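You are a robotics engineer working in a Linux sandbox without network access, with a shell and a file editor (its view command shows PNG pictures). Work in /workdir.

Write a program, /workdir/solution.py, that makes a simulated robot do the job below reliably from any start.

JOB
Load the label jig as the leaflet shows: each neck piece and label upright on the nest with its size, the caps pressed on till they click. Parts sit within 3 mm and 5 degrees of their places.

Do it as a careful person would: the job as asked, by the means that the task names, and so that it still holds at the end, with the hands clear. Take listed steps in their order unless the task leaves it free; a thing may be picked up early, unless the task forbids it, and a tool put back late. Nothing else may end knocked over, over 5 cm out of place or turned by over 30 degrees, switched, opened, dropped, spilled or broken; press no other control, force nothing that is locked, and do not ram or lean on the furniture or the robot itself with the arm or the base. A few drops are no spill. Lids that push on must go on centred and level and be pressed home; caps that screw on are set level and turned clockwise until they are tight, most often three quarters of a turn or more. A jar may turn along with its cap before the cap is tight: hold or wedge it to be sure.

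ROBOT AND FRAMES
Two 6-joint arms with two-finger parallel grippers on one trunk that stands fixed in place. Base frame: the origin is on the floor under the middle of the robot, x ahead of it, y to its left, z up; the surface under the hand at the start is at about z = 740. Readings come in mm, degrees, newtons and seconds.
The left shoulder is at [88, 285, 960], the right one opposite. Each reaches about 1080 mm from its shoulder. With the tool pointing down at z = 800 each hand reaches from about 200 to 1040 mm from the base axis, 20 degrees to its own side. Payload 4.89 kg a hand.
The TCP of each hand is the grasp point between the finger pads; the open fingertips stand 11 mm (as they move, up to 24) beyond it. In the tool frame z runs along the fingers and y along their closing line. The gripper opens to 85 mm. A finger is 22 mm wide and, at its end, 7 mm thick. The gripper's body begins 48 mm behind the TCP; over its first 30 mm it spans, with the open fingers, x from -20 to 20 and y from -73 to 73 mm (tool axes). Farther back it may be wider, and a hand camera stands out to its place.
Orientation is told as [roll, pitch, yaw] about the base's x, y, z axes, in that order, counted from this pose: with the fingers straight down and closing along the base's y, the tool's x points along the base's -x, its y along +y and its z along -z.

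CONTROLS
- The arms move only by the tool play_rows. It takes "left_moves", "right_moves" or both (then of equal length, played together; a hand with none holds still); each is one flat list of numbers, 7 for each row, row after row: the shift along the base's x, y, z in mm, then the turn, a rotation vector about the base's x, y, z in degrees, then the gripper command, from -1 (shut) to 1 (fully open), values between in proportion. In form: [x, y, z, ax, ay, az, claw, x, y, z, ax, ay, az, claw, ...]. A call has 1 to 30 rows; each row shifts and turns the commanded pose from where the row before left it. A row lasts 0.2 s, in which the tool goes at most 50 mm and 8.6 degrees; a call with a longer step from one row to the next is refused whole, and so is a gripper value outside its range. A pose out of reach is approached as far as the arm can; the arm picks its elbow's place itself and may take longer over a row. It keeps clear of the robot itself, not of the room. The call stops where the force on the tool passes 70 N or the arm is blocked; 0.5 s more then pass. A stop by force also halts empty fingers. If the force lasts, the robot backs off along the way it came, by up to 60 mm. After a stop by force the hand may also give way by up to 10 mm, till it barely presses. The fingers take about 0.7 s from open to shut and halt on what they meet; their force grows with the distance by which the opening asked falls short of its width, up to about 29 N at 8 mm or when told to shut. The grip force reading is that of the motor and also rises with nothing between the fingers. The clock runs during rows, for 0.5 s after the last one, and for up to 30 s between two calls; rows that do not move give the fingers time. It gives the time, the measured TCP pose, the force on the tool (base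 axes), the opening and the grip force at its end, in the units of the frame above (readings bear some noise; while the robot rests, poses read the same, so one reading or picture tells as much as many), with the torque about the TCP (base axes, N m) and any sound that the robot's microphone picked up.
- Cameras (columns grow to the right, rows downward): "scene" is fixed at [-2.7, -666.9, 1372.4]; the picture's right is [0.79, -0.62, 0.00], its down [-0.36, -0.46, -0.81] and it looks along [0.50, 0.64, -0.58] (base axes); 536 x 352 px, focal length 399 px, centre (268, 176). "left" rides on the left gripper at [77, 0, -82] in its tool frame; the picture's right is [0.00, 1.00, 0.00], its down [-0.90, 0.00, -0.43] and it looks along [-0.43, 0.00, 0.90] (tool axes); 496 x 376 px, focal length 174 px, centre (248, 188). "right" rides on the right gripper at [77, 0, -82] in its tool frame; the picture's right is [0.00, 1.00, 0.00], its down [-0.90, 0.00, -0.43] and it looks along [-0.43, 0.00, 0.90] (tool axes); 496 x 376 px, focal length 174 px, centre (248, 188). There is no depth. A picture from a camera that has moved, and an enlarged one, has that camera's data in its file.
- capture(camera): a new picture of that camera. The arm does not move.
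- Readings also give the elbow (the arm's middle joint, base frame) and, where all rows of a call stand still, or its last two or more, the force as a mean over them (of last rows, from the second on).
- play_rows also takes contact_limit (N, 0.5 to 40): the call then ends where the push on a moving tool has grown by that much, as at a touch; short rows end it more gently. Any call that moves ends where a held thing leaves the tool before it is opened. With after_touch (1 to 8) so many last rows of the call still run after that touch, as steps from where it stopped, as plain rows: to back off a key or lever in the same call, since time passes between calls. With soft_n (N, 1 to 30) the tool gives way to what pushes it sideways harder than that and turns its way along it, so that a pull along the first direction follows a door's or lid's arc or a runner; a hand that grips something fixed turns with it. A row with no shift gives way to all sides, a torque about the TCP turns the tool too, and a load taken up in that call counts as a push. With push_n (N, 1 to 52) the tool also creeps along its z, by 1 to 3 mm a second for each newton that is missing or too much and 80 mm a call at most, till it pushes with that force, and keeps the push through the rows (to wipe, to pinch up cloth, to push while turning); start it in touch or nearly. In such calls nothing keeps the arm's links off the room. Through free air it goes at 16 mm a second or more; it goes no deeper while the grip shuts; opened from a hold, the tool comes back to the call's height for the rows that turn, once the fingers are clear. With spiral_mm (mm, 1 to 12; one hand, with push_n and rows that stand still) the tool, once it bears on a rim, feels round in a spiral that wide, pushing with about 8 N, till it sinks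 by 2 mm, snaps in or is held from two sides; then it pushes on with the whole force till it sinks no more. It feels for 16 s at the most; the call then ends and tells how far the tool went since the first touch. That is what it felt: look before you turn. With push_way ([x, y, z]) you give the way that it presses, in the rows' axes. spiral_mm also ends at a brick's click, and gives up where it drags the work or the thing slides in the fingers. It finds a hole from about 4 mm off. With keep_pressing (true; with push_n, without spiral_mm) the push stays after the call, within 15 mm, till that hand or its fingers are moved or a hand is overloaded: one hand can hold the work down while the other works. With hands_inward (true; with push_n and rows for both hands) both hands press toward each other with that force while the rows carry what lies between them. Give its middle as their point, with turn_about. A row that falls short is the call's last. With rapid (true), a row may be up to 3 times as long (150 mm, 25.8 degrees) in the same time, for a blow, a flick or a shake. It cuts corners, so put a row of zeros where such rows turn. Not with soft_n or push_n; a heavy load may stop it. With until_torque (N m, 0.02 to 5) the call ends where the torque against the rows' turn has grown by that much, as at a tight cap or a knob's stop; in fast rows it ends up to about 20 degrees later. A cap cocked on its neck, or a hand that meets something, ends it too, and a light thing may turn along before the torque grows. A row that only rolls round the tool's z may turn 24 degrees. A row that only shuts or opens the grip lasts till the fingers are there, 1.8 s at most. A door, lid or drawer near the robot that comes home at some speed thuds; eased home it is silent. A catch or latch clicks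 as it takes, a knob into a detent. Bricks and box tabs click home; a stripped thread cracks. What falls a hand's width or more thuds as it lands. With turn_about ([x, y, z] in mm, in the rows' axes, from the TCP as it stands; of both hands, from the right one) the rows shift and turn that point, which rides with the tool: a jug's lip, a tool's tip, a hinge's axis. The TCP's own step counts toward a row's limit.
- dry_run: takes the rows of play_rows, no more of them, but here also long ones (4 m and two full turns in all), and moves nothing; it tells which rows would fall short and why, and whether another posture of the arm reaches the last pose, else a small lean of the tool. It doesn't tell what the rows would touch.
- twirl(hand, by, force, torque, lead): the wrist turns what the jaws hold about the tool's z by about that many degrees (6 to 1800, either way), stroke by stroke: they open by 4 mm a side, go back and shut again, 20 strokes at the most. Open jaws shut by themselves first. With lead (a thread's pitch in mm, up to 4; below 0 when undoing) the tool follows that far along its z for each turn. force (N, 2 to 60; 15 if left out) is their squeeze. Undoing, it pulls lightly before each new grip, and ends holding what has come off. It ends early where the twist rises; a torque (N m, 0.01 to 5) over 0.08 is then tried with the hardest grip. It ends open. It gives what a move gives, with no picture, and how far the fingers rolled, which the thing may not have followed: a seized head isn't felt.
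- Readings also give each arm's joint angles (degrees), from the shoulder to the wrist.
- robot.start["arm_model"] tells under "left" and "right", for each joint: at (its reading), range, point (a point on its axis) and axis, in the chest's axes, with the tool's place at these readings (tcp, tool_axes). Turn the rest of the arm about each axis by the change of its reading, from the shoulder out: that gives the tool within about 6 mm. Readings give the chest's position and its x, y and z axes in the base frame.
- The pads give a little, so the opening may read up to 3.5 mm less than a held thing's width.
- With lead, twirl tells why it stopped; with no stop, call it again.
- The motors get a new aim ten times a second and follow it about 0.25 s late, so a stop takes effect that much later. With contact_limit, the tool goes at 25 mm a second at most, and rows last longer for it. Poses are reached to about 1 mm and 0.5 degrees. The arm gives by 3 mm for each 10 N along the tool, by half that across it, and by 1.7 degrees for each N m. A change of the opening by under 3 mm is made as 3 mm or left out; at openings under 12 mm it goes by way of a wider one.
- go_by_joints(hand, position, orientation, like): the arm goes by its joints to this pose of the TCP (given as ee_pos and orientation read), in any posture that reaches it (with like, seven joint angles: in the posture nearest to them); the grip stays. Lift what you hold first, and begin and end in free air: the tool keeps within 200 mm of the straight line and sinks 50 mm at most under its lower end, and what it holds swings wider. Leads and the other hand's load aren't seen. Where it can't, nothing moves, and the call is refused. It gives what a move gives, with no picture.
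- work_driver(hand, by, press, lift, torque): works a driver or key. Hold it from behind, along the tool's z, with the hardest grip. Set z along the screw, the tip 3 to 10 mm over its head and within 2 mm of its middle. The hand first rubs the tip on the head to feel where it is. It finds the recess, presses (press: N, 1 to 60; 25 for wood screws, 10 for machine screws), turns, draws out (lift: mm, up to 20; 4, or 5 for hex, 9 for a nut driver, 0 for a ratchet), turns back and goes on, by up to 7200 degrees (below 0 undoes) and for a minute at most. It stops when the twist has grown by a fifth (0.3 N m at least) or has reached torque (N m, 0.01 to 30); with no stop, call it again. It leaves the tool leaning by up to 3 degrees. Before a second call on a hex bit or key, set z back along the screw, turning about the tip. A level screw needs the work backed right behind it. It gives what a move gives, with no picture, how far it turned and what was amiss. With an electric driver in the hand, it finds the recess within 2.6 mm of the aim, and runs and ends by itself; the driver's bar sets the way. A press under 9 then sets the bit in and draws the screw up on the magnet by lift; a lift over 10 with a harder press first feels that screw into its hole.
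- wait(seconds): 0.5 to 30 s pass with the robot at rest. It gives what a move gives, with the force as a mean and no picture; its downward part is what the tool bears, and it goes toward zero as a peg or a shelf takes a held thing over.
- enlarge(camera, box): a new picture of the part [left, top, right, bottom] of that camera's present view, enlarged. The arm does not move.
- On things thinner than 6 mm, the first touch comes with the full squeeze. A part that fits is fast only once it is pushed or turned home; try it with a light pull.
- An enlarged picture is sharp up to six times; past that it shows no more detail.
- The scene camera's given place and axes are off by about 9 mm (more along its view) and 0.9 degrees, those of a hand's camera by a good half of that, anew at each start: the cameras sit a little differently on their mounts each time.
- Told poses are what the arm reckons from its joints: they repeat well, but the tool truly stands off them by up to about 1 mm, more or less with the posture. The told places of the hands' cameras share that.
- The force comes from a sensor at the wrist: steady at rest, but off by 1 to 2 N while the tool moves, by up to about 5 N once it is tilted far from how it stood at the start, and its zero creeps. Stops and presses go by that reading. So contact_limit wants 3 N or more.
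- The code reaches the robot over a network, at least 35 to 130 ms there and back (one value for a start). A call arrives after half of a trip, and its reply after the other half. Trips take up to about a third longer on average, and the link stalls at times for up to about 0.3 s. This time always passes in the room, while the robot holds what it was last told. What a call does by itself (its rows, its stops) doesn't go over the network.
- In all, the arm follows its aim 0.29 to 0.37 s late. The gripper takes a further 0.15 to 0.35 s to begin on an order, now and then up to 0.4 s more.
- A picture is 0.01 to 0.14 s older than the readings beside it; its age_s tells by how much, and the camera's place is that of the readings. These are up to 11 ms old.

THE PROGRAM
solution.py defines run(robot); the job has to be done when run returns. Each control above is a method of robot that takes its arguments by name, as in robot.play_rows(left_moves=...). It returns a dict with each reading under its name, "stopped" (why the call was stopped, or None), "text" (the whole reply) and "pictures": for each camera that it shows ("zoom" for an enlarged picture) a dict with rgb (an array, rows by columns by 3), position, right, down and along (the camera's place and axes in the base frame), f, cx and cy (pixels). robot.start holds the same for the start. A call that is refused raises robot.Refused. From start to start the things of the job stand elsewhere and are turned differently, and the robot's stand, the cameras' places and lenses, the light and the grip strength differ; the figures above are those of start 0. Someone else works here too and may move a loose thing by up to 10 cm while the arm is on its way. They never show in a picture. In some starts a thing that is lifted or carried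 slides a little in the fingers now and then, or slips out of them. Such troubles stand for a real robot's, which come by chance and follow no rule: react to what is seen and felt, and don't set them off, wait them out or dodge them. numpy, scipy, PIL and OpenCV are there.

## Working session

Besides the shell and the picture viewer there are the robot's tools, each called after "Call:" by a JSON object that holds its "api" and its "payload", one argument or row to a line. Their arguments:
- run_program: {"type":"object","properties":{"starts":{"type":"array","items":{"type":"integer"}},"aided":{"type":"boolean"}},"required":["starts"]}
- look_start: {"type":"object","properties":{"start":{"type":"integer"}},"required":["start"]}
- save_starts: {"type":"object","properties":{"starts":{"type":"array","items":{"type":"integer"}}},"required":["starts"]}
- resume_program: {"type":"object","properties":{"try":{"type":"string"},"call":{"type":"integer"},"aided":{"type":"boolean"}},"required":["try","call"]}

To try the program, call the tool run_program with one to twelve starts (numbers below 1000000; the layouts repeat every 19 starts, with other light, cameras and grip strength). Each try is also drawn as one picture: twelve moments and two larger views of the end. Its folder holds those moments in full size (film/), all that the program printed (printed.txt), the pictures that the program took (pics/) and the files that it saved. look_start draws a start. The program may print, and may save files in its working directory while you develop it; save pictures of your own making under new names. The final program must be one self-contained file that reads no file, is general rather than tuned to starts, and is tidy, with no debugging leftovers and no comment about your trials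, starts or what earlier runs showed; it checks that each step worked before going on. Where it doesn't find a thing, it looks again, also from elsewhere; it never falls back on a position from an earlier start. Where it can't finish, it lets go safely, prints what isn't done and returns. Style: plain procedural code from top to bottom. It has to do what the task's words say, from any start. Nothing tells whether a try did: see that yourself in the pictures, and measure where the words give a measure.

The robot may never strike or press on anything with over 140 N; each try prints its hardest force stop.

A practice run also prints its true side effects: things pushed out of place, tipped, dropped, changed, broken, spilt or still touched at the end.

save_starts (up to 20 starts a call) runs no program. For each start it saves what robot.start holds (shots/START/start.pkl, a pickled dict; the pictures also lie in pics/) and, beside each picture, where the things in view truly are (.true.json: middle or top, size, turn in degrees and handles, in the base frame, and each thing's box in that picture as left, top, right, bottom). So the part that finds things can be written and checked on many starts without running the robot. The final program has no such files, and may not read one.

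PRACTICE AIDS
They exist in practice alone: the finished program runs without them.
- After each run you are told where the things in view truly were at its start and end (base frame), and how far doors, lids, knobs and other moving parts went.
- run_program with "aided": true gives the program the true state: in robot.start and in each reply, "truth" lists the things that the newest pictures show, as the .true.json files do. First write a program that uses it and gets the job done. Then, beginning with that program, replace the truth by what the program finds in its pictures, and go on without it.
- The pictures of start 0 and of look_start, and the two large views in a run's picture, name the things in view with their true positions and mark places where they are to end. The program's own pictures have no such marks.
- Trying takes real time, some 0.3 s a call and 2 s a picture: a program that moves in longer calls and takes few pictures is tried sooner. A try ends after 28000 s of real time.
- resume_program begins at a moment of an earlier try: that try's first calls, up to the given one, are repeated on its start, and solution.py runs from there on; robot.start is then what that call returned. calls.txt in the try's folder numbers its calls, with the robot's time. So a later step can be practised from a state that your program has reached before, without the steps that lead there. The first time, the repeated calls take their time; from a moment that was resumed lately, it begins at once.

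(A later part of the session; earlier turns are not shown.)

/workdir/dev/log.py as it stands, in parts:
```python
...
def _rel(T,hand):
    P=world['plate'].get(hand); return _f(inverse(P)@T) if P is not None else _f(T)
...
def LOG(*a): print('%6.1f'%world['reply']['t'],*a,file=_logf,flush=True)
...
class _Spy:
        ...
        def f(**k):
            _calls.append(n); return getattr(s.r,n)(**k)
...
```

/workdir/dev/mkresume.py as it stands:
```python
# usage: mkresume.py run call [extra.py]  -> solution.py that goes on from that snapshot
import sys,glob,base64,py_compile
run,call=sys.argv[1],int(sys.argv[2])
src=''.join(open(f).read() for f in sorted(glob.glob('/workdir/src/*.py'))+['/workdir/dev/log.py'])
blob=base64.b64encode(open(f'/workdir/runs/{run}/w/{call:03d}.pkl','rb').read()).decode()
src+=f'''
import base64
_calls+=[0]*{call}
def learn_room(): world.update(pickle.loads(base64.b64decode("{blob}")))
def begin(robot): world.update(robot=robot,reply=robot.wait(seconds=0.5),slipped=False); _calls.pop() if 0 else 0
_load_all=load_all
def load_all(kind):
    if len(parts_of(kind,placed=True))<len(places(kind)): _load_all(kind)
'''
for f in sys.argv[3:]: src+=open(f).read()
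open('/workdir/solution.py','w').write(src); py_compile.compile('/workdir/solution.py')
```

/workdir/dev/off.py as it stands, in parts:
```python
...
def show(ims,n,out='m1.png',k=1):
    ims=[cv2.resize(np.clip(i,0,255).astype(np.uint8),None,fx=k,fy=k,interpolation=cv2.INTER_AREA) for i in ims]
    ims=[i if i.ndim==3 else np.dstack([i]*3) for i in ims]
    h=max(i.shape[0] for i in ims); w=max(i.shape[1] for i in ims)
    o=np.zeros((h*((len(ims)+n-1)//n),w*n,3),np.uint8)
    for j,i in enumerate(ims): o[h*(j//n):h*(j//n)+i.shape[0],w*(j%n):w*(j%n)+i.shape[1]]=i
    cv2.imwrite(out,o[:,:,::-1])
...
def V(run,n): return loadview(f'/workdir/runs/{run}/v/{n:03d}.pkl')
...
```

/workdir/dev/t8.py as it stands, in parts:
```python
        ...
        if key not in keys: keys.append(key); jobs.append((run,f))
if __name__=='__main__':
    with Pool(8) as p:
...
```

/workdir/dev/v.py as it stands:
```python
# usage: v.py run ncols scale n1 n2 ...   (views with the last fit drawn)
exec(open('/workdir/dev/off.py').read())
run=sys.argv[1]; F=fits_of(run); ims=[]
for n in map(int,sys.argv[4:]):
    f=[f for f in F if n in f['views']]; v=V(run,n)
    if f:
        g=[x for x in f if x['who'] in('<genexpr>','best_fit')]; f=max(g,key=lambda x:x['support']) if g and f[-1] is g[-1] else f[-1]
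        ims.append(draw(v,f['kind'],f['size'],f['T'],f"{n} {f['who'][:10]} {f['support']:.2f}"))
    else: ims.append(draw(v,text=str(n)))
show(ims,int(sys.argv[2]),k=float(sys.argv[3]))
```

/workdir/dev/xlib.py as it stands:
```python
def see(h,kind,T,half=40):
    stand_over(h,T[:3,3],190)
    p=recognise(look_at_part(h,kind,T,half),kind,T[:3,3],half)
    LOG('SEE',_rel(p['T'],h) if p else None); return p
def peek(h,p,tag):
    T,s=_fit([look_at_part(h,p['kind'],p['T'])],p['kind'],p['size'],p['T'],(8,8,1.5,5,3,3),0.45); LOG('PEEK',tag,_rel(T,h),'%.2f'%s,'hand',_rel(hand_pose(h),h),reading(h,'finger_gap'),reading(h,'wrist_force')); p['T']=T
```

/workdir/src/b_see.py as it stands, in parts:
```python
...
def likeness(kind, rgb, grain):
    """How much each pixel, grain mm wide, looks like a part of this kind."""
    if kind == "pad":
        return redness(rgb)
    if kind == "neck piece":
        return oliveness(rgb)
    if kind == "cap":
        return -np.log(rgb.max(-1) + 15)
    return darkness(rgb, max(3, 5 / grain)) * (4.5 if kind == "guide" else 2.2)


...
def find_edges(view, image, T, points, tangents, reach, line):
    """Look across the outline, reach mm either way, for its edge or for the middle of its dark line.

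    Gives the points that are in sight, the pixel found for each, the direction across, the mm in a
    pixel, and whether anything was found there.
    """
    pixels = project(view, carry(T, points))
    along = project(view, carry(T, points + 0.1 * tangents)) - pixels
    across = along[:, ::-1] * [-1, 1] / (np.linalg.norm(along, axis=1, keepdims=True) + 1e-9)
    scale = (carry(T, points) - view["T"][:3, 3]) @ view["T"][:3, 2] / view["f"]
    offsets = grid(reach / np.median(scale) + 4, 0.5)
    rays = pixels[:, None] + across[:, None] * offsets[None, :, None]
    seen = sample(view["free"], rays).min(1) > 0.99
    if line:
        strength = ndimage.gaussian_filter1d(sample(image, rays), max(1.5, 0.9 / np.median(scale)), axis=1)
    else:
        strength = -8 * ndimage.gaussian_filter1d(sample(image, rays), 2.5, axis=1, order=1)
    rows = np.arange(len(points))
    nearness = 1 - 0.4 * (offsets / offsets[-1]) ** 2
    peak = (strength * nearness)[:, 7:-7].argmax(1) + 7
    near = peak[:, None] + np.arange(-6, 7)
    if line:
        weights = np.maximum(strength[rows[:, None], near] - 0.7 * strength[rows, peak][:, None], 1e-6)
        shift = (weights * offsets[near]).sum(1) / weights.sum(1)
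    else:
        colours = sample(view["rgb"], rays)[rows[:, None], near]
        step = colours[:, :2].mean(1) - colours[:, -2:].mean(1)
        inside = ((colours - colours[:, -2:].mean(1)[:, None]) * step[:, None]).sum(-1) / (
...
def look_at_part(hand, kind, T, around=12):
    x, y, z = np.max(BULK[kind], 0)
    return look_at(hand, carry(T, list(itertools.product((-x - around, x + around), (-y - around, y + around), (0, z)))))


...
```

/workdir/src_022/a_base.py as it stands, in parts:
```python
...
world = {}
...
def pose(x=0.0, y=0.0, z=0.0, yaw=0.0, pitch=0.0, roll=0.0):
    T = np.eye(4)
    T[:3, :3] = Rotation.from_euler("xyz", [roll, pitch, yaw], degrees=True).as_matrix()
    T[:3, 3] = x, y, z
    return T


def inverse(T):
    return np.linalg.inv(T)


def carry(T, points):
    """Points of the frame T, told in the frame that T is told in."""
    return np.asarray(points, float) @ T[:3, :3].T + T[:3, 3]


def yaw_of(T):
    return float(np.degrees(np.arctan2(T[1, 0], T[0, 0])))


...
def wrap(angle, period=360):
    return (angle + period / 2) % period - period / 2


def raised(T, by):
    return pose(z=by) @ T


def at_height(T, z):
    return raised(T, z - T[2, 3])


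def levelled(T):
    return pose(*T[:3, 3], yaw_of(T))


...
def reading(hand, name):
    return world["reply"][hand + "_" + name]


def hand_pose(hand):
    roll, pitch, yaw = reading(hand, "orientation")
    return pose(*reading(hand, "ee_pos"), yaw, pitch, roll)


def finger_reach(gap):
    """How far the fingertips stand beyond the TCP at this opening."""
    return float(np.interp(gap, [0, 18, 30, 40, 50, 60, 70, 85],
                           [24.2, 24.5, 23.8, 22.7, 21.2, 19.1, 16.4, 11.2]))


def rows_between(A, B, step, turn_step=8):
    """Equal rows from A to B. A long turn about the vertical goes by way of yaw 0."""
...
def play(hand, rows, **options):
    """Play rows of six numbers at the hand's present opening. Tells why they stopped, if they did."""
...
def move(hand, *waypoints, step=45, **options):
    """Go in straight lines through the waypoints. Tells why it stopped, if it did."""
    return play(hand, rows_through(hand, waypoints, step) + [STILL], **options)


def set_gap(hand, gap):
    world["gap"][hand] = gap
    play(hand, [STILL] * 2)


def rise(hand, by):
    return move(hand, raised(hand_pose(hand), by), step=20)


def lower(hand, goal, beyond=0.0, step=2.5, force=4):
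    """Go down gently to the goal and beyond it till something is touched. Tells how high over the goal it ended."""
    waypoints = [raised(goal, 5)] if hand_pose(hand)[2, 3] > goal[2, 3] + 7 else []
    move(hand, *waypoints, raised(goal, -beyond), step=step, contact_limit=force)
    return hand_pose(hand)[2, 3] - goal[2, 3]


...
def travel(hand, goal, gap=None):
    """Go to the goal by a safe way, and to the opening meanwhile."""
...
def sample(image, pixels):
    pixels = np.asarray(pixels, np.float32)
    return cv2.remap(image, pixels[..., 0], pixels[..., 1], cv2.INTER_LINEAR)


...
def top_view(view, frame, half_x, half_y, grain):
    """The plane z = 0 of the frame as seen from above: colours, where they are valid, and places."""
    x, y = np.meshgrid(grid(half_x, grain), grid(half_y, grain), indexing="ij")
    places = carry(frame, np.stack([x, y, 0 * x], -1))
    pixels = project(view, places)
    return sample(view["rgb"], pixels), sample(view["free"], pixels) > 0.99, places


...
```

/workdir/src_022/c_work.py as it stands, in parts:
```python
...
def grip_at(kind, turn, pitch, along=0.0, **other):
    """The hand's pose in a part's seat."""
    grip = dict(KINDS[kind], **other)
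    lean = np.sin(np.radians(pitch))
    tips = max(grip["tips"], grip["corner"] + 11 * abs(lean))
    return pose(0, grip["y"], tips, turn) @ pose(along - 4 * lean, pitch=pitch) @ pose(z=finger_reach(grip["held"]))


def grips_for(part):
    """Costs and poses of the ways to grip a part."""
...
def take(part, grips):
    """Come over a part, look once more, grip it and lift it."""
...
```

```bash
cd /workdir && python3 - <<'E'
p='src/b_see.py'; s=open(p).read()
s=s.replace('''        return -np.log(rgb.max(-1) + 15)
''','''        value = rgb.max(-1) + 15
        return 0.65 * np.log(np.percentile(value, 75) / value)
''')
s=s.replace('''    else:
        strength = -8 * ndimage.gaussian_filter1d(sample(image, rays), 2.5, axis=1, order=1)
''','''    else:
        strength = -8 * ndimage.gaussian_filter1d(sample(image, rays), 2.5, axis=1, order=1)
        seen &= sample(image, rays[:, -4:]).mean(1) < 0.5
''')
s=s.replace('''    Gives the points that are in sight, the pixel found for each, the direction across, the mm in a
    pixel, and whether anything was found there.''','''    Gives the points that are in sight against a background unlike the part, the pixel found for each,
    the direction across, the mm in a pixel, and whether anything was found there.''')
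open(p,'w').write(s)
E
python3 dev/t8.py 1 | sed 's/  */ /g' | awk '$6>0.5 || $4>0.55' | sort -t' ' -k6,6n | cut -c1-100 | head -42;  python3 dev/t8.py 3 | sed 's/  */ /g' | awk '$8<0.88' | cut -c1-100
```

```text
start0 [162] old 0.56 new 0.34 mid [-251.9 -233. 8. ] tilt 90 int [ 0.2 15.01 2.93]
start15 [112] old 0.74 new 0.38 mid [-228.8 -262.2 0.7] tilt 89 int [ 0.04 35.5 1.13]
start0 [164] old 0.62 new 0.40 mid [ -25.3 -114.7 19.6] tilt 89 int [ 0.55 94.29 47.2 ]
start0 [202] old 0.72 new 0.43 mid [-60.9 98.6 23.3] tilt 94 int [ 0.58 96.31 54.2 ]
start14 [181] old 0.56 new 0.50 mid [-62.9 94.6 33.1] tilt 86 int [ 0.58 100.49 57.8 ]
start14 [166] old 0.61 new 0.51 mid [-14.9 -98.9 -3. ] tilt 93 int [ 0.56 101.87 55.69]
start14 [111] old 0.35 new 0.52 mid [ 226.3 -431.8 -2.7] tilt 89 int [ 0.59 20.77 12.64]
start8 [250] old 0.36 new 0.52 mid [ 227.5 -432.9 -4.8] tilt 89 int [ 0.49 19.17 9.33]
start0 [153] old 0.72 new 0.53 mid [-17.9 104.7 4.8] tilt 92 int [ 0.56 111.04 61.23]
start6 [102] old 0.35 new 0.54 mid [ 226.4 -430.5 -1.8] tilt 89 int [ 0.6 18.94 12.38]
start0 [101] old 0.34 new 0.55 mid [ 229.8 -434.3 -7.3] tilt 86 int [ 0.58 21.89 13.58]
start13 [89] old 0.47 new 0.57 mid [-253.4 -192.9 3.8] tilt 89 int [ 0.21 18.39 3.93]
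start8 [258] old 0.50 new 0.57 mid [-60.3 99.1 21.7] tilt 85 int [ 0.59 98.78 58.19]
start8 [259] old 0.69 new 0.58 mid [-23.8 98.4 21. ] tilt 84 int [ 0.58 108.04 61.86]
start14 [231] old 0.57 new 0.59 mid [ 83.3 -210.5 7.2] tilt 98 int [ 0.2 60.65 5.67]
start8 [106] old 0.66 new 0.60 mid [ -18. -105.1 5.3] tilt 73 int [ 0.58 98.3 56.26]
start14 [186] old 0.46 new 0.61 mid [185. -2.4 40.3] tilt 88 int [ 0.11 70.49 9.4 ]
start14 [97] old 0.57 new 0.64 mid [-238.2 -258. -0.2] tilt 180 int [ 0.03 47.98 1.17]
start15 [86] old 0.79 new 0.65 mid [-234.9 -175.3 -13.3] tilt 84 int [ 0.03 40.41 0.9 ]
start15 [93] old 0.35 new 0.65 mid [-251. -214.5 6.6] tilt 82 int [ 0.23 17.17 3.85]
start14 [198] old 0.48 new 0.67 mid [ 13.8 -576.6 -16.9] tilt 88 int [ 0.13 37. 4.75]
start8 [286] old 0.30 new 0.68 mid [-252. 78.8 11.7] tilt 95 int [ 0.05 44.82 2.29]
start8 [100] old 0.60 new 0.74 mid [-238.4 -218.3 1.8] tilt 180 int [ 0.06 47.29 2.51]
start15 [88] old 0.88 new 0.78 mid [-165.9 -263.4 -1.6] tilt 2 int [ 0.03 50.45 1.3 ]
start2 [88] old 0.82 new 0.78 mid [ -93.9 -263.1 -1.2] tilt 1 int [ 0.02 63.49 1.22]
start15 [113] old 0.87 new 0.79 mid [-166.2 -263.2 -1.6] tilt 2 int [ 0.03 48.54 1.39]
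start0 [100] old 0.63 new 0.80 mid [ 149. -217.8 -6.5] tilt 96 int [ 0.05 33.98 1.74]
start14 [150] old 0.52 new 0.80 mid [ 130.1 -526.6 5.6] tilt 90 int [ 0.17 37. 6.27]
start0 [103] old 0.54 new 0.81 mid [ 130.7 -527.3 4.9] tilt 90 int [ 0.18 35.53 6.66]
start13 [99] old 0.75 new 0.81 mid [ 127.7 -329.4 -0.5] tilt 1 int [ 0.05 40.82 2.01]
start14 [113] old 0.54 new 0.81 mid [ 129.8 -525.9 6. ] tilt 90 int [ 0.17 37.09 6.45]
start8 [255] old 0.55 new 0.82 mid [ 129.5 -526.1 6.3] tilt 90 int [ 0.1 32.54 3.41]
start0 [86] old 0.67 new 0.84 mid [-199.5 -246.7 0.2] tilt 1 int [ 0.03 51.26 1.81]
start13 [87] old 0.96 new 0.85 mid [-180.2 -219.2 0.8] tilt 1 int [ 0.04 63.6 2.32]
start15 [87] old 0.97 new 0.85 mid [-177.6 -230.6 0.9] tilt 1 int [ 0.03 52.26 1.42]
start6 [86] old 0.85 new 0.85 mid [ -75.2 -271.6 -0.3] tilt 1 int [ 0.03 61.36 1.61]
start0 [85] old 0.89 new 0.86 mid [ -23.6 -264.1 1. ] tilt 1 int [ 0.04 61.51 2.45]
start6 [87] old 0.57 new 0.86 mid [-124.7 -265.2 -0.3] tilt 2 int [ 0.03 63.6 1.7 ]
start13 [86] old 0.87 new 0.87 mid [-165.5 -263.1 -1.9] tilt 2 int [ 0.04 64.27 2.3 ]
start14 [107] old 0.71 new 0.87 mid [ 122.2 -278.8 0.5] tilt 1 int [ 0.03 51.31 1.37]
start8 [240] old 0.46 new 0.87 mid [-251. -255.2 12.5] tilt 85 int [ 0.07 46.03 3.28]
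start14 [95] old 0.92 new 0.88 mid [-190.3 -164.4 1.9] tilt 1 int [ 0.02 61.62 1.56]
start0 [108, 109, 110] old 0.90 new 0.85 mid [ -24.9 -264.3 3.9] tilt 0 int [ 0.05 39.03 1.89]
start0 [115, 116, 117] old 0.82 new 0.85 mid [-125.7 -261.2 3.7] tilt 0 int [ 0.05 35.61 1.75]
start0 [122, 123, 124] old 0.76 new 0.83 mid [-198.7 -247.3 4.2] tilt 0 int [ 0.05 34.81 1.76]
start0 [175, 176, 177] old 0.36 new 0.34 mid [ 138.7 -219.3 18.4] tilt 89 int [ 0.09 25.85 2.1 ]
start0 [204, 205, 206] old 0.33 new 0.28 mid [-16.9 104.4 2.6] tilt 91 int [ 0.53 95. 49.85]
start10 [94, 95, 96] old 0.99 new 0.85 mid [ -24.9 -263.8 4.3] tilt 0 int [ 0.03 48.31 1.36]
start10 [118, 119, 120] old 0.88 new 0.83 mid [-133.8 -269.7 4.4] tilt 0 int [ 0.03 49.2 1.31]
start10 [125, 126, 127] old 0.81 new 0.85 mid [ -97. -306.5 4.3] tilt 0 int [ 0.02 50.86 1.16]
start10 [132, 133, 134] old 0.88 new 0.79 mid [-219.7 -239. -3.4] tilt 101 int [ 0.04 34.78 1.48]
start10 [140, 141, 142] old 0.82 new 0.86 mid [ -32.9 -347.3 4.2] tilt 0 int [ 0.03 40. 1.17]
start13 [101, 102, 103] old 0.96 new 0.84 mid [-179.9 -220. 4.1] tilt 0 int [ 0.05 41.28 2.18]
start13 [108, 109, 110] old 0.93 new 0.82 mid [-164.8 -264. 4.2] tilt 0 int [ 0.05 39.6 1.94]
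start13 [115, 116, 117] old 0.82 new 0.84 mid [-217.3 -271.9 -3.5] tilt 94 int [ 0.05 32.92 1.94]
start13 [123, 124, 125] old 0.84 new 0.85 mid [ -36. -336. 4.4] tilt 0 int [ 0.06 37.27 2.18]
start13 [143, 144, 145] old 0.87 new 0.86 mid [ 126.3 -329. 3.9] tilt 0 int [ 0.05 37.67 1.84]
start13 [150, 151, 152] old 0.78 new 0.80 mid [ 59.9 -352. 4. ] tilt 0 int [ 0.06 38.56 2.22]
start14 [115, 116, 117] old 0.92 new 0.79 mid [-190.1 -164.9 4. ] tilt 0 int [ 0.04 41.55 1.58]
start14 [122, 123, 124] old 0.89 new 0.86 mid [ -33. -268. 4.] tilt 1 int [ 0.04 39.31 1.56]
start14 [152, 153, 154] old 0.89 new 0.87 mid [ 61.5 -266.8 4.1] tilt 0 int [ 0.04 39.33 1.54]
start15 [100, 101, 102] old 0.95 new 0.83 mid [-177.2 -231. 3.7] tilt 1 int [ 0.04 37.75 1.38]
start15 [107, 108, 109] old 0.89 new 0.46 mid [-231.7 -178.4 -3.7] tilt 91 int [ 0.05 32.4 1.26]
start15 [130, 131, 132] old 0.77 new 0.86 mid [ -51.1 -353.8 4.1] tilt 97 int [ 0.11 28.78 2.74]
start15 [134, 135, 136] old 0.76 new 0.79 mid [ -7.8 -348.5 4. ] tilt 1 int [ 0.04 34.84 1.63]
start15 [141, 142, 143] old 0.96 new 0.82 mid [-165.1 -264.2 3.9] tilt 0 int [ 0.04 36.6 1.32]
start15 [148, 149, 150] old 0.87 new 0.44 mid [-229.3 -261.6 -7.1] tilt 178 int [ 0.03 47.82 1.29]
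start2 [99, 100, 101] old 0.81 new 0.82 mid [ -26.9 -247.6 4. ] tilt 0 int [ 0.03 39.68 1.13]
start2 [113, 114, 115] old 0.84 new 0.84 mid [ -95. -263.7 4.3] tilt 1 int [ 0.03 45.49 1.26]
start2 [120, 121, 122] old 0.83 new 0.85 mid [-131. -264.6 4.1] tilt 0 int [ 0.03 41.41 1.2 ]
start6 [107, 108, 109] old 0.87 new 0.86 mid [ -75.9 -271.9 4. ] tilt 0 int [ 0.04 48.23 1.94]
start6 [121, 122, 123] old 0.42 new 0.46 mid [-214.9 -256.3 -0.2] tilt 89 int [ 0.05 30.45 1.55]
start6 [134, 135, 136] old 0.81 new 0.82 mid [-125.1 -265.9 4.3] tilt 0 int [ 0.04 39.8 1.72]
start8 [135, 136, 137] old 0.88 new 0.87 mid [ 128.8 -188. 4. ] tilt 0 int [ 0.14 30.8 4.21]
start8 [142, 143, 144] old 0.85 new 0.82 mid [ -25.3 -263.8 4.3] tilt 0 int [ 0.1 40.85 3.91]
start8 [149, 150, 151] old 0.78 new 0.86 mid [-218.2 -257.5 -3.3] tilt 95 int [ 0.11 28.4 3.3 ]
start8 [164, 165, 166] old 0.36 new 0.30 mid [ -15.6 -102. -3. ] tilt 97 int [ 0.56 99.13 55.48]
```

```bash
cd /workdir && python3 - <<'E'
p='src/b_see.py'; s=open(p).read()
s=s.replace('''        value = rgb.max(-1) + 15
        return 0.65 * np.log(np.percentile(value, 75) / value)
''','''        return -np.log(rgb.max(-1) + 15)
''')
open(p,'w').write(s)
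E
cat > dev/t9.py <<'E'
exec(open('/workdir/dev/off.py').read())
import os
# mosaic top view (plate frame) from wide views of a run
def mosaic(run,z,hand,last=False,c=(-30,0),hx=270,hy=480,g=1.0):
    acc=None
    ns=sorted(int(f[:3]) for f in os.listdir(f'/workdir/runs/{run}/v'))
    for n in ns:
        v=V(run,n)
        if v['plate'] is None or v['camera']!=hand or v['f']>400: continue
        rgb,valid,pl=top_view(v,v['plate']@pose(*c,z),hx,hy,g)
        d=np.where(valid,np.linalg.norm(pl-v['T'][:3,3],axis=-1)-(n*3 if last else 0),1e9)
        if acc is None: acc,best=rgb,d
        else: m=d<best; acc[m]=rgb[m]; best=np.minimum(best,d)
    return acc
ims=[]
for run in sys.argv[1:]:
    L,R=mosaic(run,-4,'left'),mosaic(run,-4,'right',True); im=np.concatenate([R[:,:480],L[:,480:]],1).copy()
    im=np.ascontiguousarray(np.clip(im,0,255).astype(np.uint8))
    for s in(-1,1): cv2.rectangle(im,(480+s*158,300-200),(480+s*432,300+130),(0,255,255),1)
    cv2.line(im,(0,60),(960,60),(0,255,255),1); ims.append(im[::-1,::-1])
show(ims,2,k=.8)
E
python3 dev/t9.py 022_start14 022_start8 022_start0 022_start13
```

```text
(no output)
```

View /workdir/m1.png

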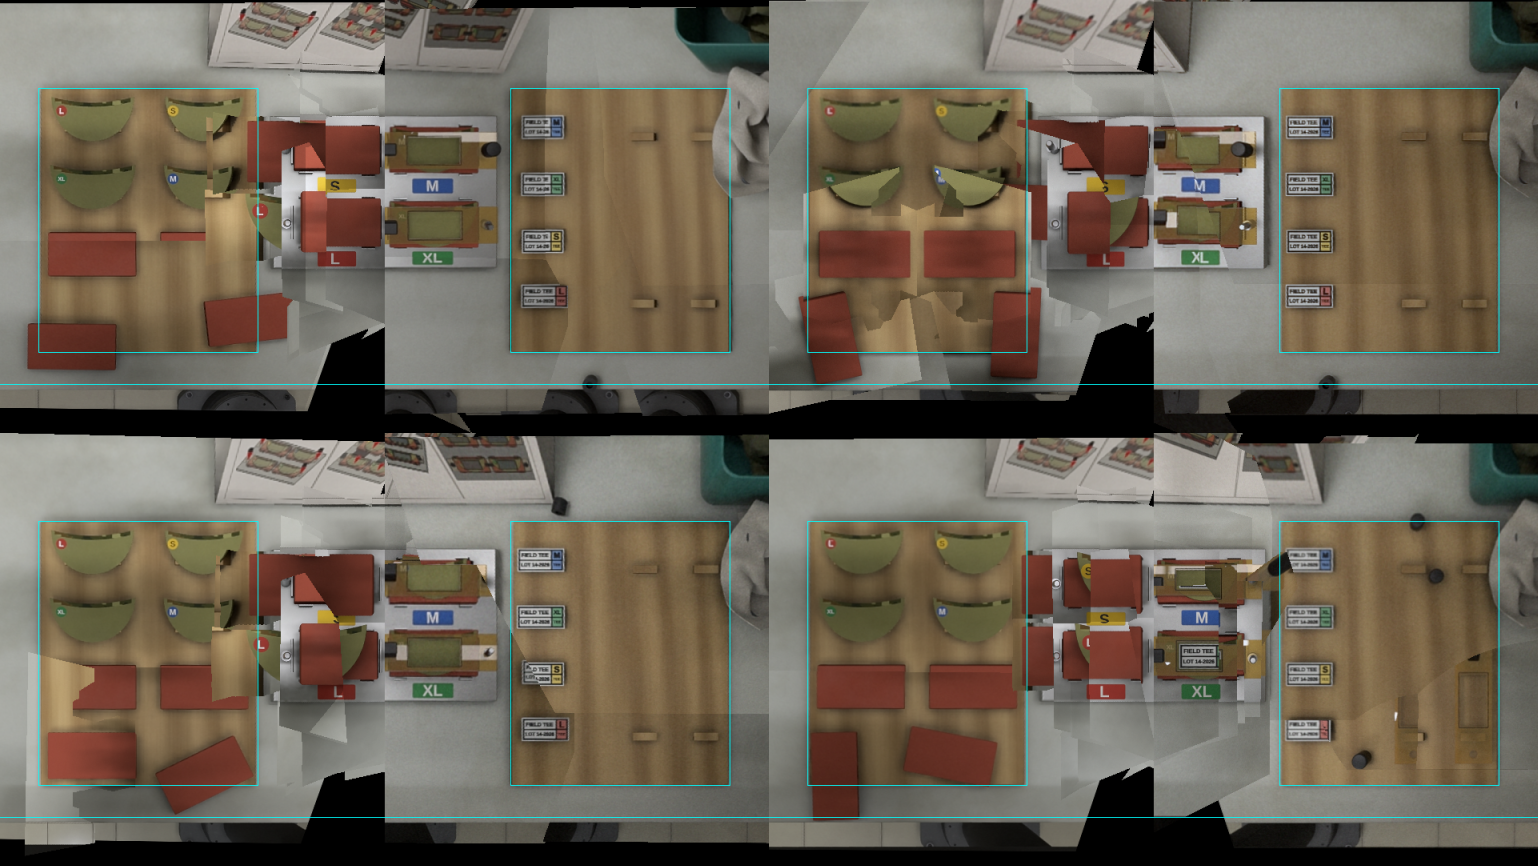

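```bash
cd /workdir && cat > dev/t10.py <<'E'
exec(open('/workdir/dev/off.py').read())
import os
def tv(run,n,c,z,hx,hy,g,P=None):
    v=V(run,n); P=v['plate'] if P is None else P
    rgb,valid,pl=top_view(v,P@pose(*c,z),hx,hy,g); im=np.ascontiguousarray(np.clip(rgb*1.3,0,255).astype(np.uint8)[::-1,::-1])
    for x in range(-int(hx//10)*10,int(hx)+1,10):
        for y in range(-int(hy//10)*10,int(hy)+1,10): cv2.circle(im,(int((hy-y)/g),int((hx-x)/g)),1+(x==0 or y==0),(0,255,255),-1)
    cv2.putText(im,f'{n} z{z}',(5,22),0,.7,(255,255,0),2); return im
if __name__=='__main__':
    run='022_start2'
    for n in range(1,150):
        v=V(run,n)
        if v['plate'] is not None and v['f']<700: print(n,v['camera'],int(v['f']),np.round(carry(inverse(v['plate']),v['T'][:3,3])),end=' | ')
E
python3 dev/t10.py; grep -n "measure_in_hand" runs/022_start2/log.txt | cut -c1-90
```

```text
20 left 317 [-133.  304.  332.] | 27 left 317 [ 28. 302. 332.] | 30 left 395 [-78. 153. 131.] | 31 left 267 [ 51. -13. 127.] | 32 left 327 [ 51. -13. 127.] | 33 left 397 [ 49. -13. 138.] | 34 left 394 [-165.  154.  131.] | 35 left 359 [  49. -133.  127.] | 36 left 325 [  49. -133.  127.] | 37 left 393 [  49. -132.  137.] | 38 left 389 [-79. 292. 131.] | 39 left 267 [-41. -12. 128.] | 40 left 324 [-40. -12. 128.] | 41 left 394 [-41. -12. 138.] | 42 left 389 [-196.  456.  143.] | 43 left 260 [-36.  -6. 139.] | 44 left 304 [-36.  -6. 139.] | 45 left 385 [-33.  -5. 149.] | 46 left 514 [  0.   2. 223.] | 47 left 617 [  0.   2. 223.] | 48 left 619 [  0.   2. 223.] | 49 left 515 [  0.   2. 223.] | 50 left 421 [  2. 155. 136.] | 51 left 363 [  48. -133.  133.] | 52 left 349 [  48. -133.  133.] | 53 left 425 [  50. -134.  143.] | 54 left 420 [ 86. 155. 136.] | 55 left 270 [ 46. -13. 134.] | 56 left 350 [ 46.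 -13. 134.] | 57 left 422 [ 45. -12. 143.] | 58 left 419 [  4. 291. 135.] | 59 left 364 [ -44. -134.  133.] | 60 left 351 [ -44. -134.  133.] | 61 left 426 [ -42. -133.  143.] | 62 left 418 [ 85. 291. 136.] | 63 left 269 [-42. -14. 133.] | 64 left 353 [-42. -14. 134.] | 65 left 426 [-42. -14. 143.] | 66 left 539 [ -0.   2. 223.] | 67 left 647 [ -0.   2. 223.] | 68 left 648 [ -0.   2. 223.] | 69 left 541 [ -0.   2. 223.] | 70 right 317 [-137. -298.  346.] | 71 right 362 [-137. -298.  346.] | 72 right 372 [-137. -298.  346.] | 73 right 317 [  24. -297.  346.] | 74 right 208 [-111. -322.  163.] | 75 right 329 [ 50. -79. 158.] | 76 right 376 [ 50. -79. 158.] | 77 right 210 [ 48. -77. 168.] | 78 right 211 [-111. -396.  162.] | 79 right 328 [-40. -78. 159.] | 80 right 379 [-40. -78. 159.] | 81 right 209 [-41. -76. 169.] | 82 right 246 [ -4.   3. 236.] | 83 right 301 [ -4.   3. 236.] | 84 right 317 [-137. -297.  346.] | 97 right 317 [  24. -298.  346.] | 99 right 692 [ -30. -339.  192.] | 100 right 690 [ -29. -150.  191.] | 103 right 343 [-27. 127. 164.] | 106 right 688 [ 123. -313.  192.] | 107 right 694 [ 122. -123.  191.] | 110 right 342 [ -26. -120.  163.] | 113 right 691 [ -97. -356.  191.] | 114 right 693 [ -98. -166.  191.] | 117 right 372 [-116.  126.  163.] | 120 right 689 [-135. -358.  191.] | 121 right 696 [-134. -167.  192.] | 124 right 383 [ -96. -122.  176.] | 131 right 642 [  15. -120.  150.] | 132 right 277 [-35.  17. 155.] | 133 right 557 [-35.  17. 155.] | 134 right 658 [-36.  18. 164.] | 135 right 645 [ -57. -119.  150.] | 136 right 375 [ 57. 136. 154.] | 137 right 556 [ 57. 136. 154.] | 138 right 655 [ 53. 137. 164.] | 139 right 644 [  83. -120.  151.] | 140 right 277 [ 57.  17. 155.] | 141 right 556 [ 57.  17. 155.] | 142 right 656 [ 52.  17. 164.] | 143 right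 626 [-132. -256.  163.] | 144 right 289 [-40.   1. 168.] | 145 right 520 [-40.   1. 168.] | 146 right 642 [-42.   4. 178.] | 20:  79.1    fit measure_in_hand [32] pad None | 52.7 60.0 29.8 90.0 -0.6 0.5 | d 0.0 -0.2
31:  98.3    fit measure_in_hand [36] pad None | 51.7 -61.3 30.1 90.0 0.4 0.1 | d -0.5 0.6
42: 118.3    fit measure_in_hand [40] pad None | -37.8 60.0 30.1 89.9 0.3 -0.1 | d -0.5 -0
53: 142.1    fit measure_in_hand [44] pad None | -37.0 -60.9 29.7 90.1 0.0 -1.5 | d -0.7 -
72: 165.3    fit measure_in_hand [52] neck piece M | 52.0 -60.3 42.0 -89.8 -0.3 1.2 | d 0.
83: 183.8    fit measure_in_hand [56] neck piece S | 51.2 59.0 40.4 -89.7 0.0 -0.8 | d 0.2
94: 203.3    fit measure_in_hand [60] neck piece XL | -38.9 -60.2 41.4 -90.3 0.4 -0.3 | d 
105: 222.7    fit measure_in_hand [64] neck piece L | -37.9 59.9 41.2 -90.3 0.3 -0.5 | d -
127: 253.7    fit measure_in_hand [76] guide None | 51.6 -2.0 39.2 90.3 -0.3 0.1 | d -1.6 
138: 274.1    fit measure_in_hand [80] guide None | -38.7 -1.5 39.5 -90.0 0.4 -0.3 | d 0.9
176: 314.5    fit measure_in_hand [104] cap None | 50.9 124.1 42.0 -0.1 -0.4 0.3 | d 0.0 -
193: 347.9    fit measure_in_hand [111] cap None | 50.5 -123.5 41.6 -0.1 -0.2 -0.2 | d -0.
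211: 383.6    fit measure_in_hand [118] cap None | -39.4 123.4 41.7 -0.1 -0.6 0.6 | d -0.3
228: 419.9    fit measure_in_hand [125] cap None | -39.1 -124.2 42.1 -0.1 -0.1 0.2 | d 0.0
251: 449.4    fit measure_in_hand [133] label XL | -38.0 -60.2 47.3 -90.0 -0.2 -0.2 | d 0.
262: 467.2    fit measure_in_hand [137] label S | 51.2 59.1 45.3 -91.5 -0.4 -0.7 | d 0.5 -
274: 484.8    fit measure_in_hand [141] label M | 52.6 -59.9 47.1 -91.0 0.2 -1.0 | d 0.6 1
285: 507.1    fit measure_in_hand [145] label L | -37.4 58.1 45.8 -89.7 -0.1 -0.2 | d 1.1 
```

```bash
cd /workdir && cat > dev/t11.py <<'E'
__name__='x'
exec(open('/workdir/dev/t10.py').read())
run='022_start2'; P=V(run,31)['plate']
ims=[tv(run,31,(52,60),0,50,75,.25),tv(run,31,(52,60),5,50,75,.25),tv(run,31,(52,-60),5,50,75,.25),
     tv(run,54,(7,227),3,50,75,.25),tv(run,58,(7,227),3,50,75,.25),tv(run,62,(7,363),3,50,75,.25),
     tv(run,135,(10,-197),3,50,75,.25),tv(run,143,(-60,-197),3,50,75,.25),tv(run,97,(70,-360),3,50,75,.25)]
show(ims,3,k=.85)
E
python3 dev/t11.py
```

```text
(no output)
```

View /workdir/m1.png

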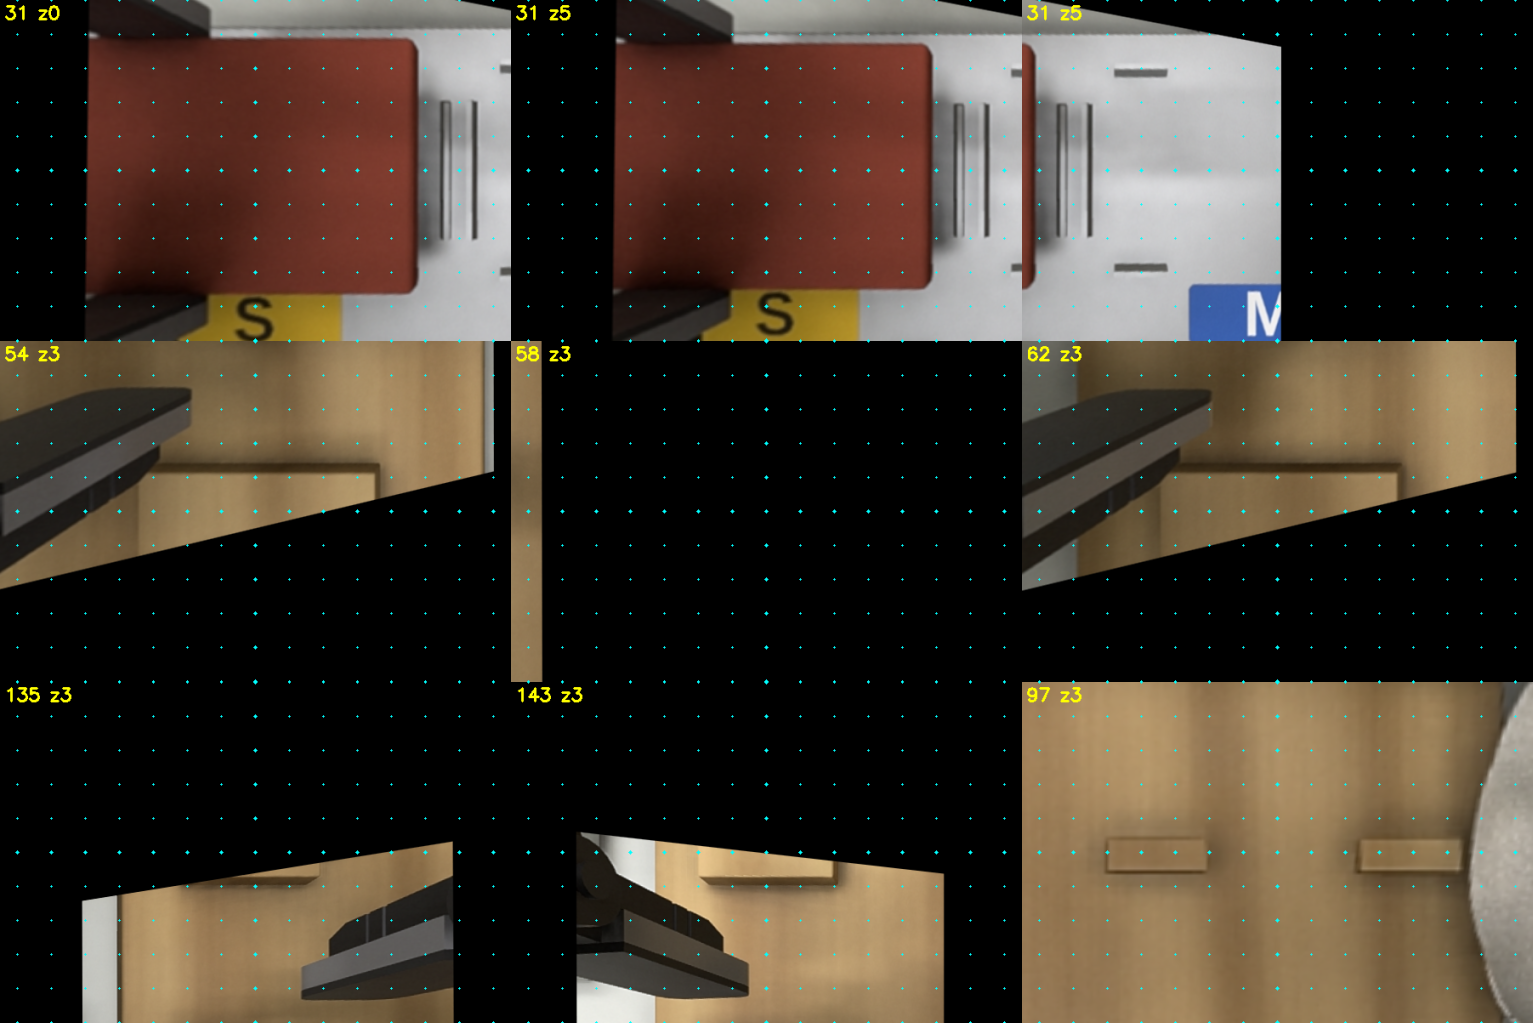

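```bash
cd /workdir
grep "== load_one" runs/022_start2/log.txt | tr '\n' ';' | cut -c1-900; cat > dev/x3.py <<'E'
def drag(h,p,gap,shift,yaw,deep):
    G=levelled(p['T'])@pose(0,0,.6,90)@pose(z=finger_reach(gap))
    if abs(yaw_of(G))>100: G=G@pose(yaw=180)
    travel(h,raised(G,20),gap=gap); lower(h,G,beyond=3); here=hand_pose(h)
    move(h,raised(here,-deep),step=2); LOG('pressed',reading(h,'wrist_force'))
    here=hand_pose(h); move(h,pose(*shift)@here@pose(yaw=yaw),step=5); LOG('dragged',_rel(here,h),'->',_rel(hand_pose(h),h),reading(h,'wrist_force')); rise(h,30)
    p['T']=pose(*shift)@p['T']@pose(yaw=yaw); LOG('expect',_rel(p['T'],h))
    p['T']=see(h,p['kind'],p['T'],50)['T']
def run(robot):
    begin(_Spy(robot)); learn_room(); h='right'; P=world['plate'][h]; kind='label'
    p=see(h,kind,P@pose(-60,-197,3,-90)); world['parts'].append(p)
    take(p,grips_for(p)); travel(h,P@pose(-60,-290,50,-90)); set_gap(h,45); world['held']=None
    p['T']=see(h,kind,P@pose(-60,-290,-4,-90))['T']
    drag(h,p,26,(-20,-20),0,1.5)
    drag(h,p,26,(-20,0),30,1.5)
    drag(h,p,36,(0,0),-30,3)
    goal=P@pose(-90,-424,-4,-90)
    drag(h,p,26,(goal[:2,3]-p['T'][:2,3]),wrap(yaw_of(goal)-yaw_of(p['T'])),1.5)
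    p['T']=at_height(levelled(p['T']),P[2,3]-4)
    G=p['T']@pose(22)@grip_at(kind,0,0)
    travel(h,raised(G,30),gap=40); lower(h,G); set_gap(h,25); rise(h,30); p['T']=raised(p['T'],30); peek(h,p,'lifted')
E
python3 dev/mkresume.py 022_start2 $(grep -m1 "== load_one label" runs/022_start2/log.txt | awk '{print $NF}') dev/xlib.py dev/x3.py
```

```text
  57.2 == load_one pad call 63;  85.5 == load_one pad call 95; 105.0 == load_one pad call 111; 124.9 == load_one pad call 127; 152.4 == load_one neck piece call 153; 171.9 == load_one neck piece call 169; 190.3 == load_one neck piece call 185; 210.1 == load_one neck piece call 201; 236.9 == load_one guide call 226; 260.5 == load_one guide call 252; 284.6 == load_one cap call 273; 329.3 == load_one cap call 328; 364.4 == load_one cap call 363; 398.5 == load_one cap call 397; 436.9 == load_one label call 460; 456.0 == load_one label call 476; 473.8 == load_one label call 492; 491.6 == load_one label call 508;
```

Call:
{"api": "resume_program", "payload": {
  "try": "022_start2",
  "call": 460
}}

```text
start 2: the program crashed; ended at 508 s after 59 calls; force stops 0; side effects: none; picture: runs/025_start2/film.png
truly, at the start (base frame, mm): label jig plate middle [445.0, -150.0, 757.0], turned -90.0 degrees; silicone pad middle [368.0, 214.0, 752.0], turned -90.0 degrees; small neck piece middle [535.0, 77.0, 756.0], turned -90.0 degrees; small neck label middle [385.0, -347.0, 755.0], turned -90.0 degrees; silicone pad middle [368.0, 76.0, 752.0], turned -90.0 degrees; medium neck piece middle [452.0, 77.0, 756.0], turned -90.0 degrees; medium neck label middle [525.0, -347.0, 755.0], turned -90.0 degrees; silicone pad middle [248.0, 249.0, 752.0], turned -90.0 degrees; large neck piece middle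 [535.0, 213.0, 756.0], turned -90.0 degrees; large neck label middle [315.0, -347.0, 755.0], turned -90.0 degrees; silicone pad middle [282.0, 76.0, 752.0], turned -90.0 degrees; extra large neck piece middle [452.0, 213.0, 756.0], turned -90.0 degrees; extra large neck label middle [455.0, -347.0, 755.0], turned -90.0 degrees; window guide middle [410.0, -475.0, 765.0], turned 0.0 degrees; window guide middle [410.0, -550.0, 765.0], turned 0.0 degrees; clamp cap middle [570.0, -372.0, 756.0], turned 49.0 degrees
truly, at the end (base frame, mm): label jig plate middle [445.0, -150.0, 757.0], turned -90.0 degrees; silicone pad middle [407.0, -89.0, 756.0], turned -90.0 degrees; small neck piece middle [497.0, -90.0, 761.0], turned -90.0 degrees; small neck label middle [359.0, -496.0, 748.0], turned -77.0 degrees; silicone pad middle [497.0, -90.0, 756.0], turned -90.0 degrees; medium neck piece middle [497.0, -209.0, 761.0], turned -90.0 degrees; medium neck label middle [477.0, -382.0, 755.0], turned -78.0 degrees; large neck piece middle [407.0, -90.0, 761.0], turned -90.0 degrees; large neck label middle [272.0, -427.0, 755.0], turned -78.0 degrees; silicone pad middle [497.0, -209.0, 756.0], turned -90.0 degrees; extra large neck piece middle [408.0, -210.0, 761.0], turned -90.0 degrees; extra large neck label middle [408.0, -397.0, 755.0], turned -78.0 degrees; window guide middle [496.0, -149.0, 772.0], turned 90.0 degrees; window guide middle [407.0, -149.0, 772.0], turned 90.0 degrees; clamp cap middle [496.0, -274.0, 773.0], turned 50.0 degrees; clamp cap middle [496.0, -26.0, 773.0], turned -81.0 degrees
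Traceback (most recent call last):
  File "solution.py", line 1376, in run
    drag(h,p,26,(goal[:2,3]-p['T'][:2,3]),wrap(yaw_of(goal)-yaw_of(p['T'])),1.5)
    ~~~~^^^^^^^^^^^^^^^^^^^^^^^^^^^^^^^^^^^^^^^^^^^^^^^^^^^^^^^^^^^^^^^^^^^^^^^^
  File "solution.py", line 1366, in drag
    p['T']=see(h,p['kind'],p['T'],50)['T']
           ~~~~~~~~~~~~~~~~~~~~~~~~~~^^^^^
TypeError: 'NoneType' object is not subscriptable
```

```bash
cd /workdir && r=$(ls runs | tail -1); cut -c1-180 runs/$r/log.txt | grep -v -E "best|recognise"; python3 dev/v.py $r 5 0.55 $(ls runs/$r/v | sed 's/.pkl//;s/^0*//')
```

```text
 440.4 SEE -59.9 -196.8 2.9 -90.1 -0.9 -2.0
 440.4 take ('label', 'S') call 465
 444.4    fit look_again [2] label S | -59.9 -197.0 2.7 -90.0 -0.5 -0.3 | d 0.2 0.1 -0.2 0.1 0.4 1.8 | s 1.00
 447.6    lower -59.9 -197.0 22.6 -90.0 -0.0 0.0 -> 0.4 err 0.1 0.0 0.4 0.1 0.2 0.0 [-0.5, -0.2, 0.2] [0.03, -0.08, 0.0] 
 449.3    gap 25 28.0 18.5
 454.1    gap 45 44.8 0.1
 457.8 SEE -58.2 -289.7 -4.2 -89.4 -0.2 -1.8
 462.6    lower -58.2 -289.7 20.5 0.6 -0.0 0.0 -> -0.8 err 0.8 0.4 -0.8 0.0 -0.1 -0.0 [0.3, -0.4, 0.6] [0.04, 0.01, 0.01] stopped in row 12 (right hand)
 463.8 pressed [-0.5, -0.4, 3.5]
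 465.8 dragged -57.4 -289.3 19.6 0.6 -0.2 -0.0 -> -76.7 -308.5 19.4 0.6 -0.3 0.2 [2.0, 1.4, 2.4]
 467.1 expect -78.3 -309.7 -4.2 -89.4 -0.2 -1.8
 469.4 SEE -58.4 -290.3 -4.1 -89.7 1.0 -1.3
 474.2    lower -58.4 -290.3 20.5 0.3 -0.0 0.0 -> -0.9 err 0.5 -0.1 -0.9 -0.1 0.2 0.1 [-0.3, 0.7, 0.5] [-0.07, -0.08, 0.01] stopped in row 12 (right hand)
 475.3 pressed [-1.1, 1.0, 2.9]
 477.1 dragged -57.9 -290.4 19.5 0.2 0.1 0.1 -> -76.9 -290.7 19.5 30.1 -0.2 -0.1 [1.1, -0.7, 3.0]
 478.4 expect -78.4 -290.3 -4.1 -59.7 1.5 -0.6
 480.5 SEE -59.8 -290.3 -3.9 -88.9 -0.3 -1.2
 485.3    lower -59.8 -290.3 19.9 1.1 -0.0 0.0 -> -1.1 err 0.7 -0.8 -1.1 0.0 -0.2 0.0 [0.3, -0.5, 1.0] [0.1, 0.0, -0.02] stopped in row 12 (right hand)
 486.6 pressed [-1.1, 0.0, 9.3]
 488.3 dragged -59.1 -291.0 18.5 1.1 -0.2 0.0 -> -58.7 -291.4 18.6 -28.9 -0.3 0.0 [0.3, -0.8, 8.3]
 489.6 expect -59.8 -290.3 -3.9 -118.9 -0.9 -0.8
 491.7 SEE -59.8 -290.0 -4.3 -89.1 -0.6 -1.9
 496.9    lower -59.8 -290.0 20.4 0.9 -0.0 0.0 -> -0.7 err 0.6 -0.3 -0.7 0.4 0.1 -0.2 [0.3, 0.7, 0.1] [-0.05, 0.02, -0.02] stopped in row 11 (right hand)
 498.0 pressed [-1.3, 0.6, 5.4]
 504.5 dragged -59.1 -290.4 19.5 1.3 0.1 -0.2 -> -90.2 -424.1 18.9 0.5 -0.0 0.1 [0.2, 4.1, 4.3]
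 505.8 expect -90.0 -424.0 -4.3 -90.0 -0.7 -1.9
 507.5 SEE None
```

```bash
cd /workdir
cat > dev/x3.py <<'E'
def again(h,p):
    rise(h,30); q=see(h,p['kind'],p['T'],50); p['T']=at_height(levelled(q['T']),world['plate'][h][2,3]-4)
def touch(h,G,gap,deep=0):
    travel(h,raised(G,15),gap=gap); set_gap(h,gap); lower(h,G,beyond=3,force=3)
    if deep: move(h,raised(hand_pose(h),-deep),step=2)
    LOG('pressed',_rel(hand_pose(h),h),reading(h,'wrist_force'))
def shove(h,shift,step=3,**o):
    here=hand_pose(h); play(h,rows_between(here,pose(*shift)@here,step),**o); LOG('dragged',_rel(here,h),'->',_rel(hand_pose(h),h),reading(h,'wrist_force'))
def run(robot):
    begin(_Spy(robot)); learn_room(); h='right'; P=world['plate'][h]; kind='label'
    p=see(h,kind,P@pose(-60,-197,3,-90)); world['parts'].append(p)
    take(p,grips_for(p)); travel(h,P@pose(-60,-290,50,-90)); set_gap(h,45); world['held']=None; p['T']=P@pose(-60,-290,-4,-90)
    again(h,p)
    LOG('T1 edge push'); touch(h,p['T']@pose(-40,0,0,90)@pose(z=24.2),0,0); shove(h,(0,-25,-.5)); look_at_part(h,kind,p['T']); again(h,p)
    LOG('T2 closed drag'); touch(h,p['T']@pose(0,0,0,90)@pose(z=24.2),0,0); shove(h,(15,0,-.3)); look_at_part(h,kind,p['T']); again(h,p)
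    LOG('T3 corner drag'); touch(h,p['T']@pose(0,0,5.5,90,30)@pose(z=24.2),0,1.2); shove(h,(15,0,0)); look_at_part(h,kind,p['T']); again(h,p)
    LOG('T4 roll drag'); touch(h,p['T']@pose(0,0,3,90,0,25)@pose(z=24.2),0,1.2); shove(h,(0,12,0)); look_at_part(h,kind,p['T']); again(h,p)
    LOG('T5 slow drag'); touch(h,p['T']@pose(0,0,0,90)@pose(z=24.2),0,1.2); shove(h,(-8,0,0),step=.3); look_at_part(h,kind,p['T']); again(h,p)
    for g in (28.3,27.6,26.9):
        LOG('T6 light pinch',g); touch(h,p['T']@pose(z=finger_reach(32)),32,0); set_gap(h,g); LOG(reading(h,'wrist_force')); rise(h,8); peek(h,p,'lifted'); set_gap(h,36); again(h,p)
E
python3 dev/mkresume.py 022_start2 460 dev/xlib.py dev/x3.py
```

```text
(no output)
```

Call:
{"api": "resume_program", "payload": {
  "try": "022_start2",
  "call": 460
}}

```text
start 2: the program crashed; ended at 478 s after 34 calls; force stops 0; side effects: none; picture: runs/026_start2/film.png
truly, at the start (base frame, mm): label jig plate middle [445.0, -150.0, 757.0], turned -90.0 degrees; silicone pad middle [368.0, 214.0, 752.0], turned -90.0 degrees; small neck piece middle [535.0, 77.0, 756.0], turned -90.0 degrees; small neck label middle [385.0, -347.0, 755.0], turned -90.0 degrees; silicone pad middle [368.0, 76.0, 752.0], turned -90.0 degrees; medium neck piece middle [452.0, 77.0, 756.0], turned -90.0 degrees; medium neck label middle [525.0, -347.0, 755.0], turned -90.0 degrees; silicone pad middle [248.0, 249.0, 752.0], turned -90.0 degrees; large neck piece middle [535.0, 213.0, 756.0], turned -90.0 degrees; large neck label middle [315.0, -347.0, 755.0], turned -90.0 degrees; silicone pad middle [282.0, 76.0, 752.0], turned -90.0 degrees; extra large neck piece middle [452.0, 213.0, 756.0], turned -90.0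 degrees; extra large neck label middle [455.0, -347.0, 755.0], turned -90.0 degrees; window guide middle [410.0, -475.0, 765.0], turned 0.0 degrees; window guide middle [410.0, -550.0, 765.0], turned 0.0 degrees; clamp cap middle [570.0, -372.0, 756.0], turned 49.0 degrees
truly, at the end (base frame, mm): label jig plate middle [445.0, -150.0, 757.0], turned -90.0 degrees; silicone pad middle [407.0, -89.0, 756.0], turned -90.0 degrees; small neck piece middle [497.0, -90.0, 761.0], turned -90.0 degrees; small neck label middle [385.0, -441.0, 748.0], turned 90.0 degrees; silicone pad middle [497.0, -90.0, 756.0], turned -90.0 degrees; medium neck piece middle [497.0, -209.0, 761.0], turned -90.0 degrees; medium neck label middle [525.0, -347.0, 755.0], turned -90.0 degrees; silicone pad middle [407.0, -210.0, 756.0], turned -90.0 degrees; large neck piece middle [407.0, -90.0, 761.0], turned -90.0 degrees; silicone pad middle [497.0, -209.0, 756.0], turned -90.0 degrees; extra large neck piece middle [408.0, -210.0, 761.0], turned -90.0 degrees; extra large neck label middle [455.0, -347.0, 755.0], turned -90.0 degrees; window guide middle [496.0, -149.0, 772.0], turned 90.0 degrees; window guide middle [407.0, -149.0, 772.0], turned 90.0 degrees; clamp cap middle [496.0, -26.0, 773.0], turned -81.0 degrees; clamp cap middle [406.0, -26.0, 773.0], turned -90.0 degrees
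Traceback (most recent call last):
  File "solution.py", line 1372, in run
    LOG('T1 edge push'); touch(h,p['T']@pose(-40,0,0,90)@pose(z=24.2),0,0); shove(h,(0,-25,-.5)); look_at_part(h,kind,p['T']); again(h,p)
                                                                                                                               ~~~~~^^^^^
  File "solution.py", line 1360, in again
    rise(h,30); q=see(h,p['kind'],p['T'],50); p['T']=at_height(levelled(q['T']),world['plate'][h][2,3]-4)
                                                                        ~^^^^^
TypeError: 'NoneType' object is not subscriptable
```

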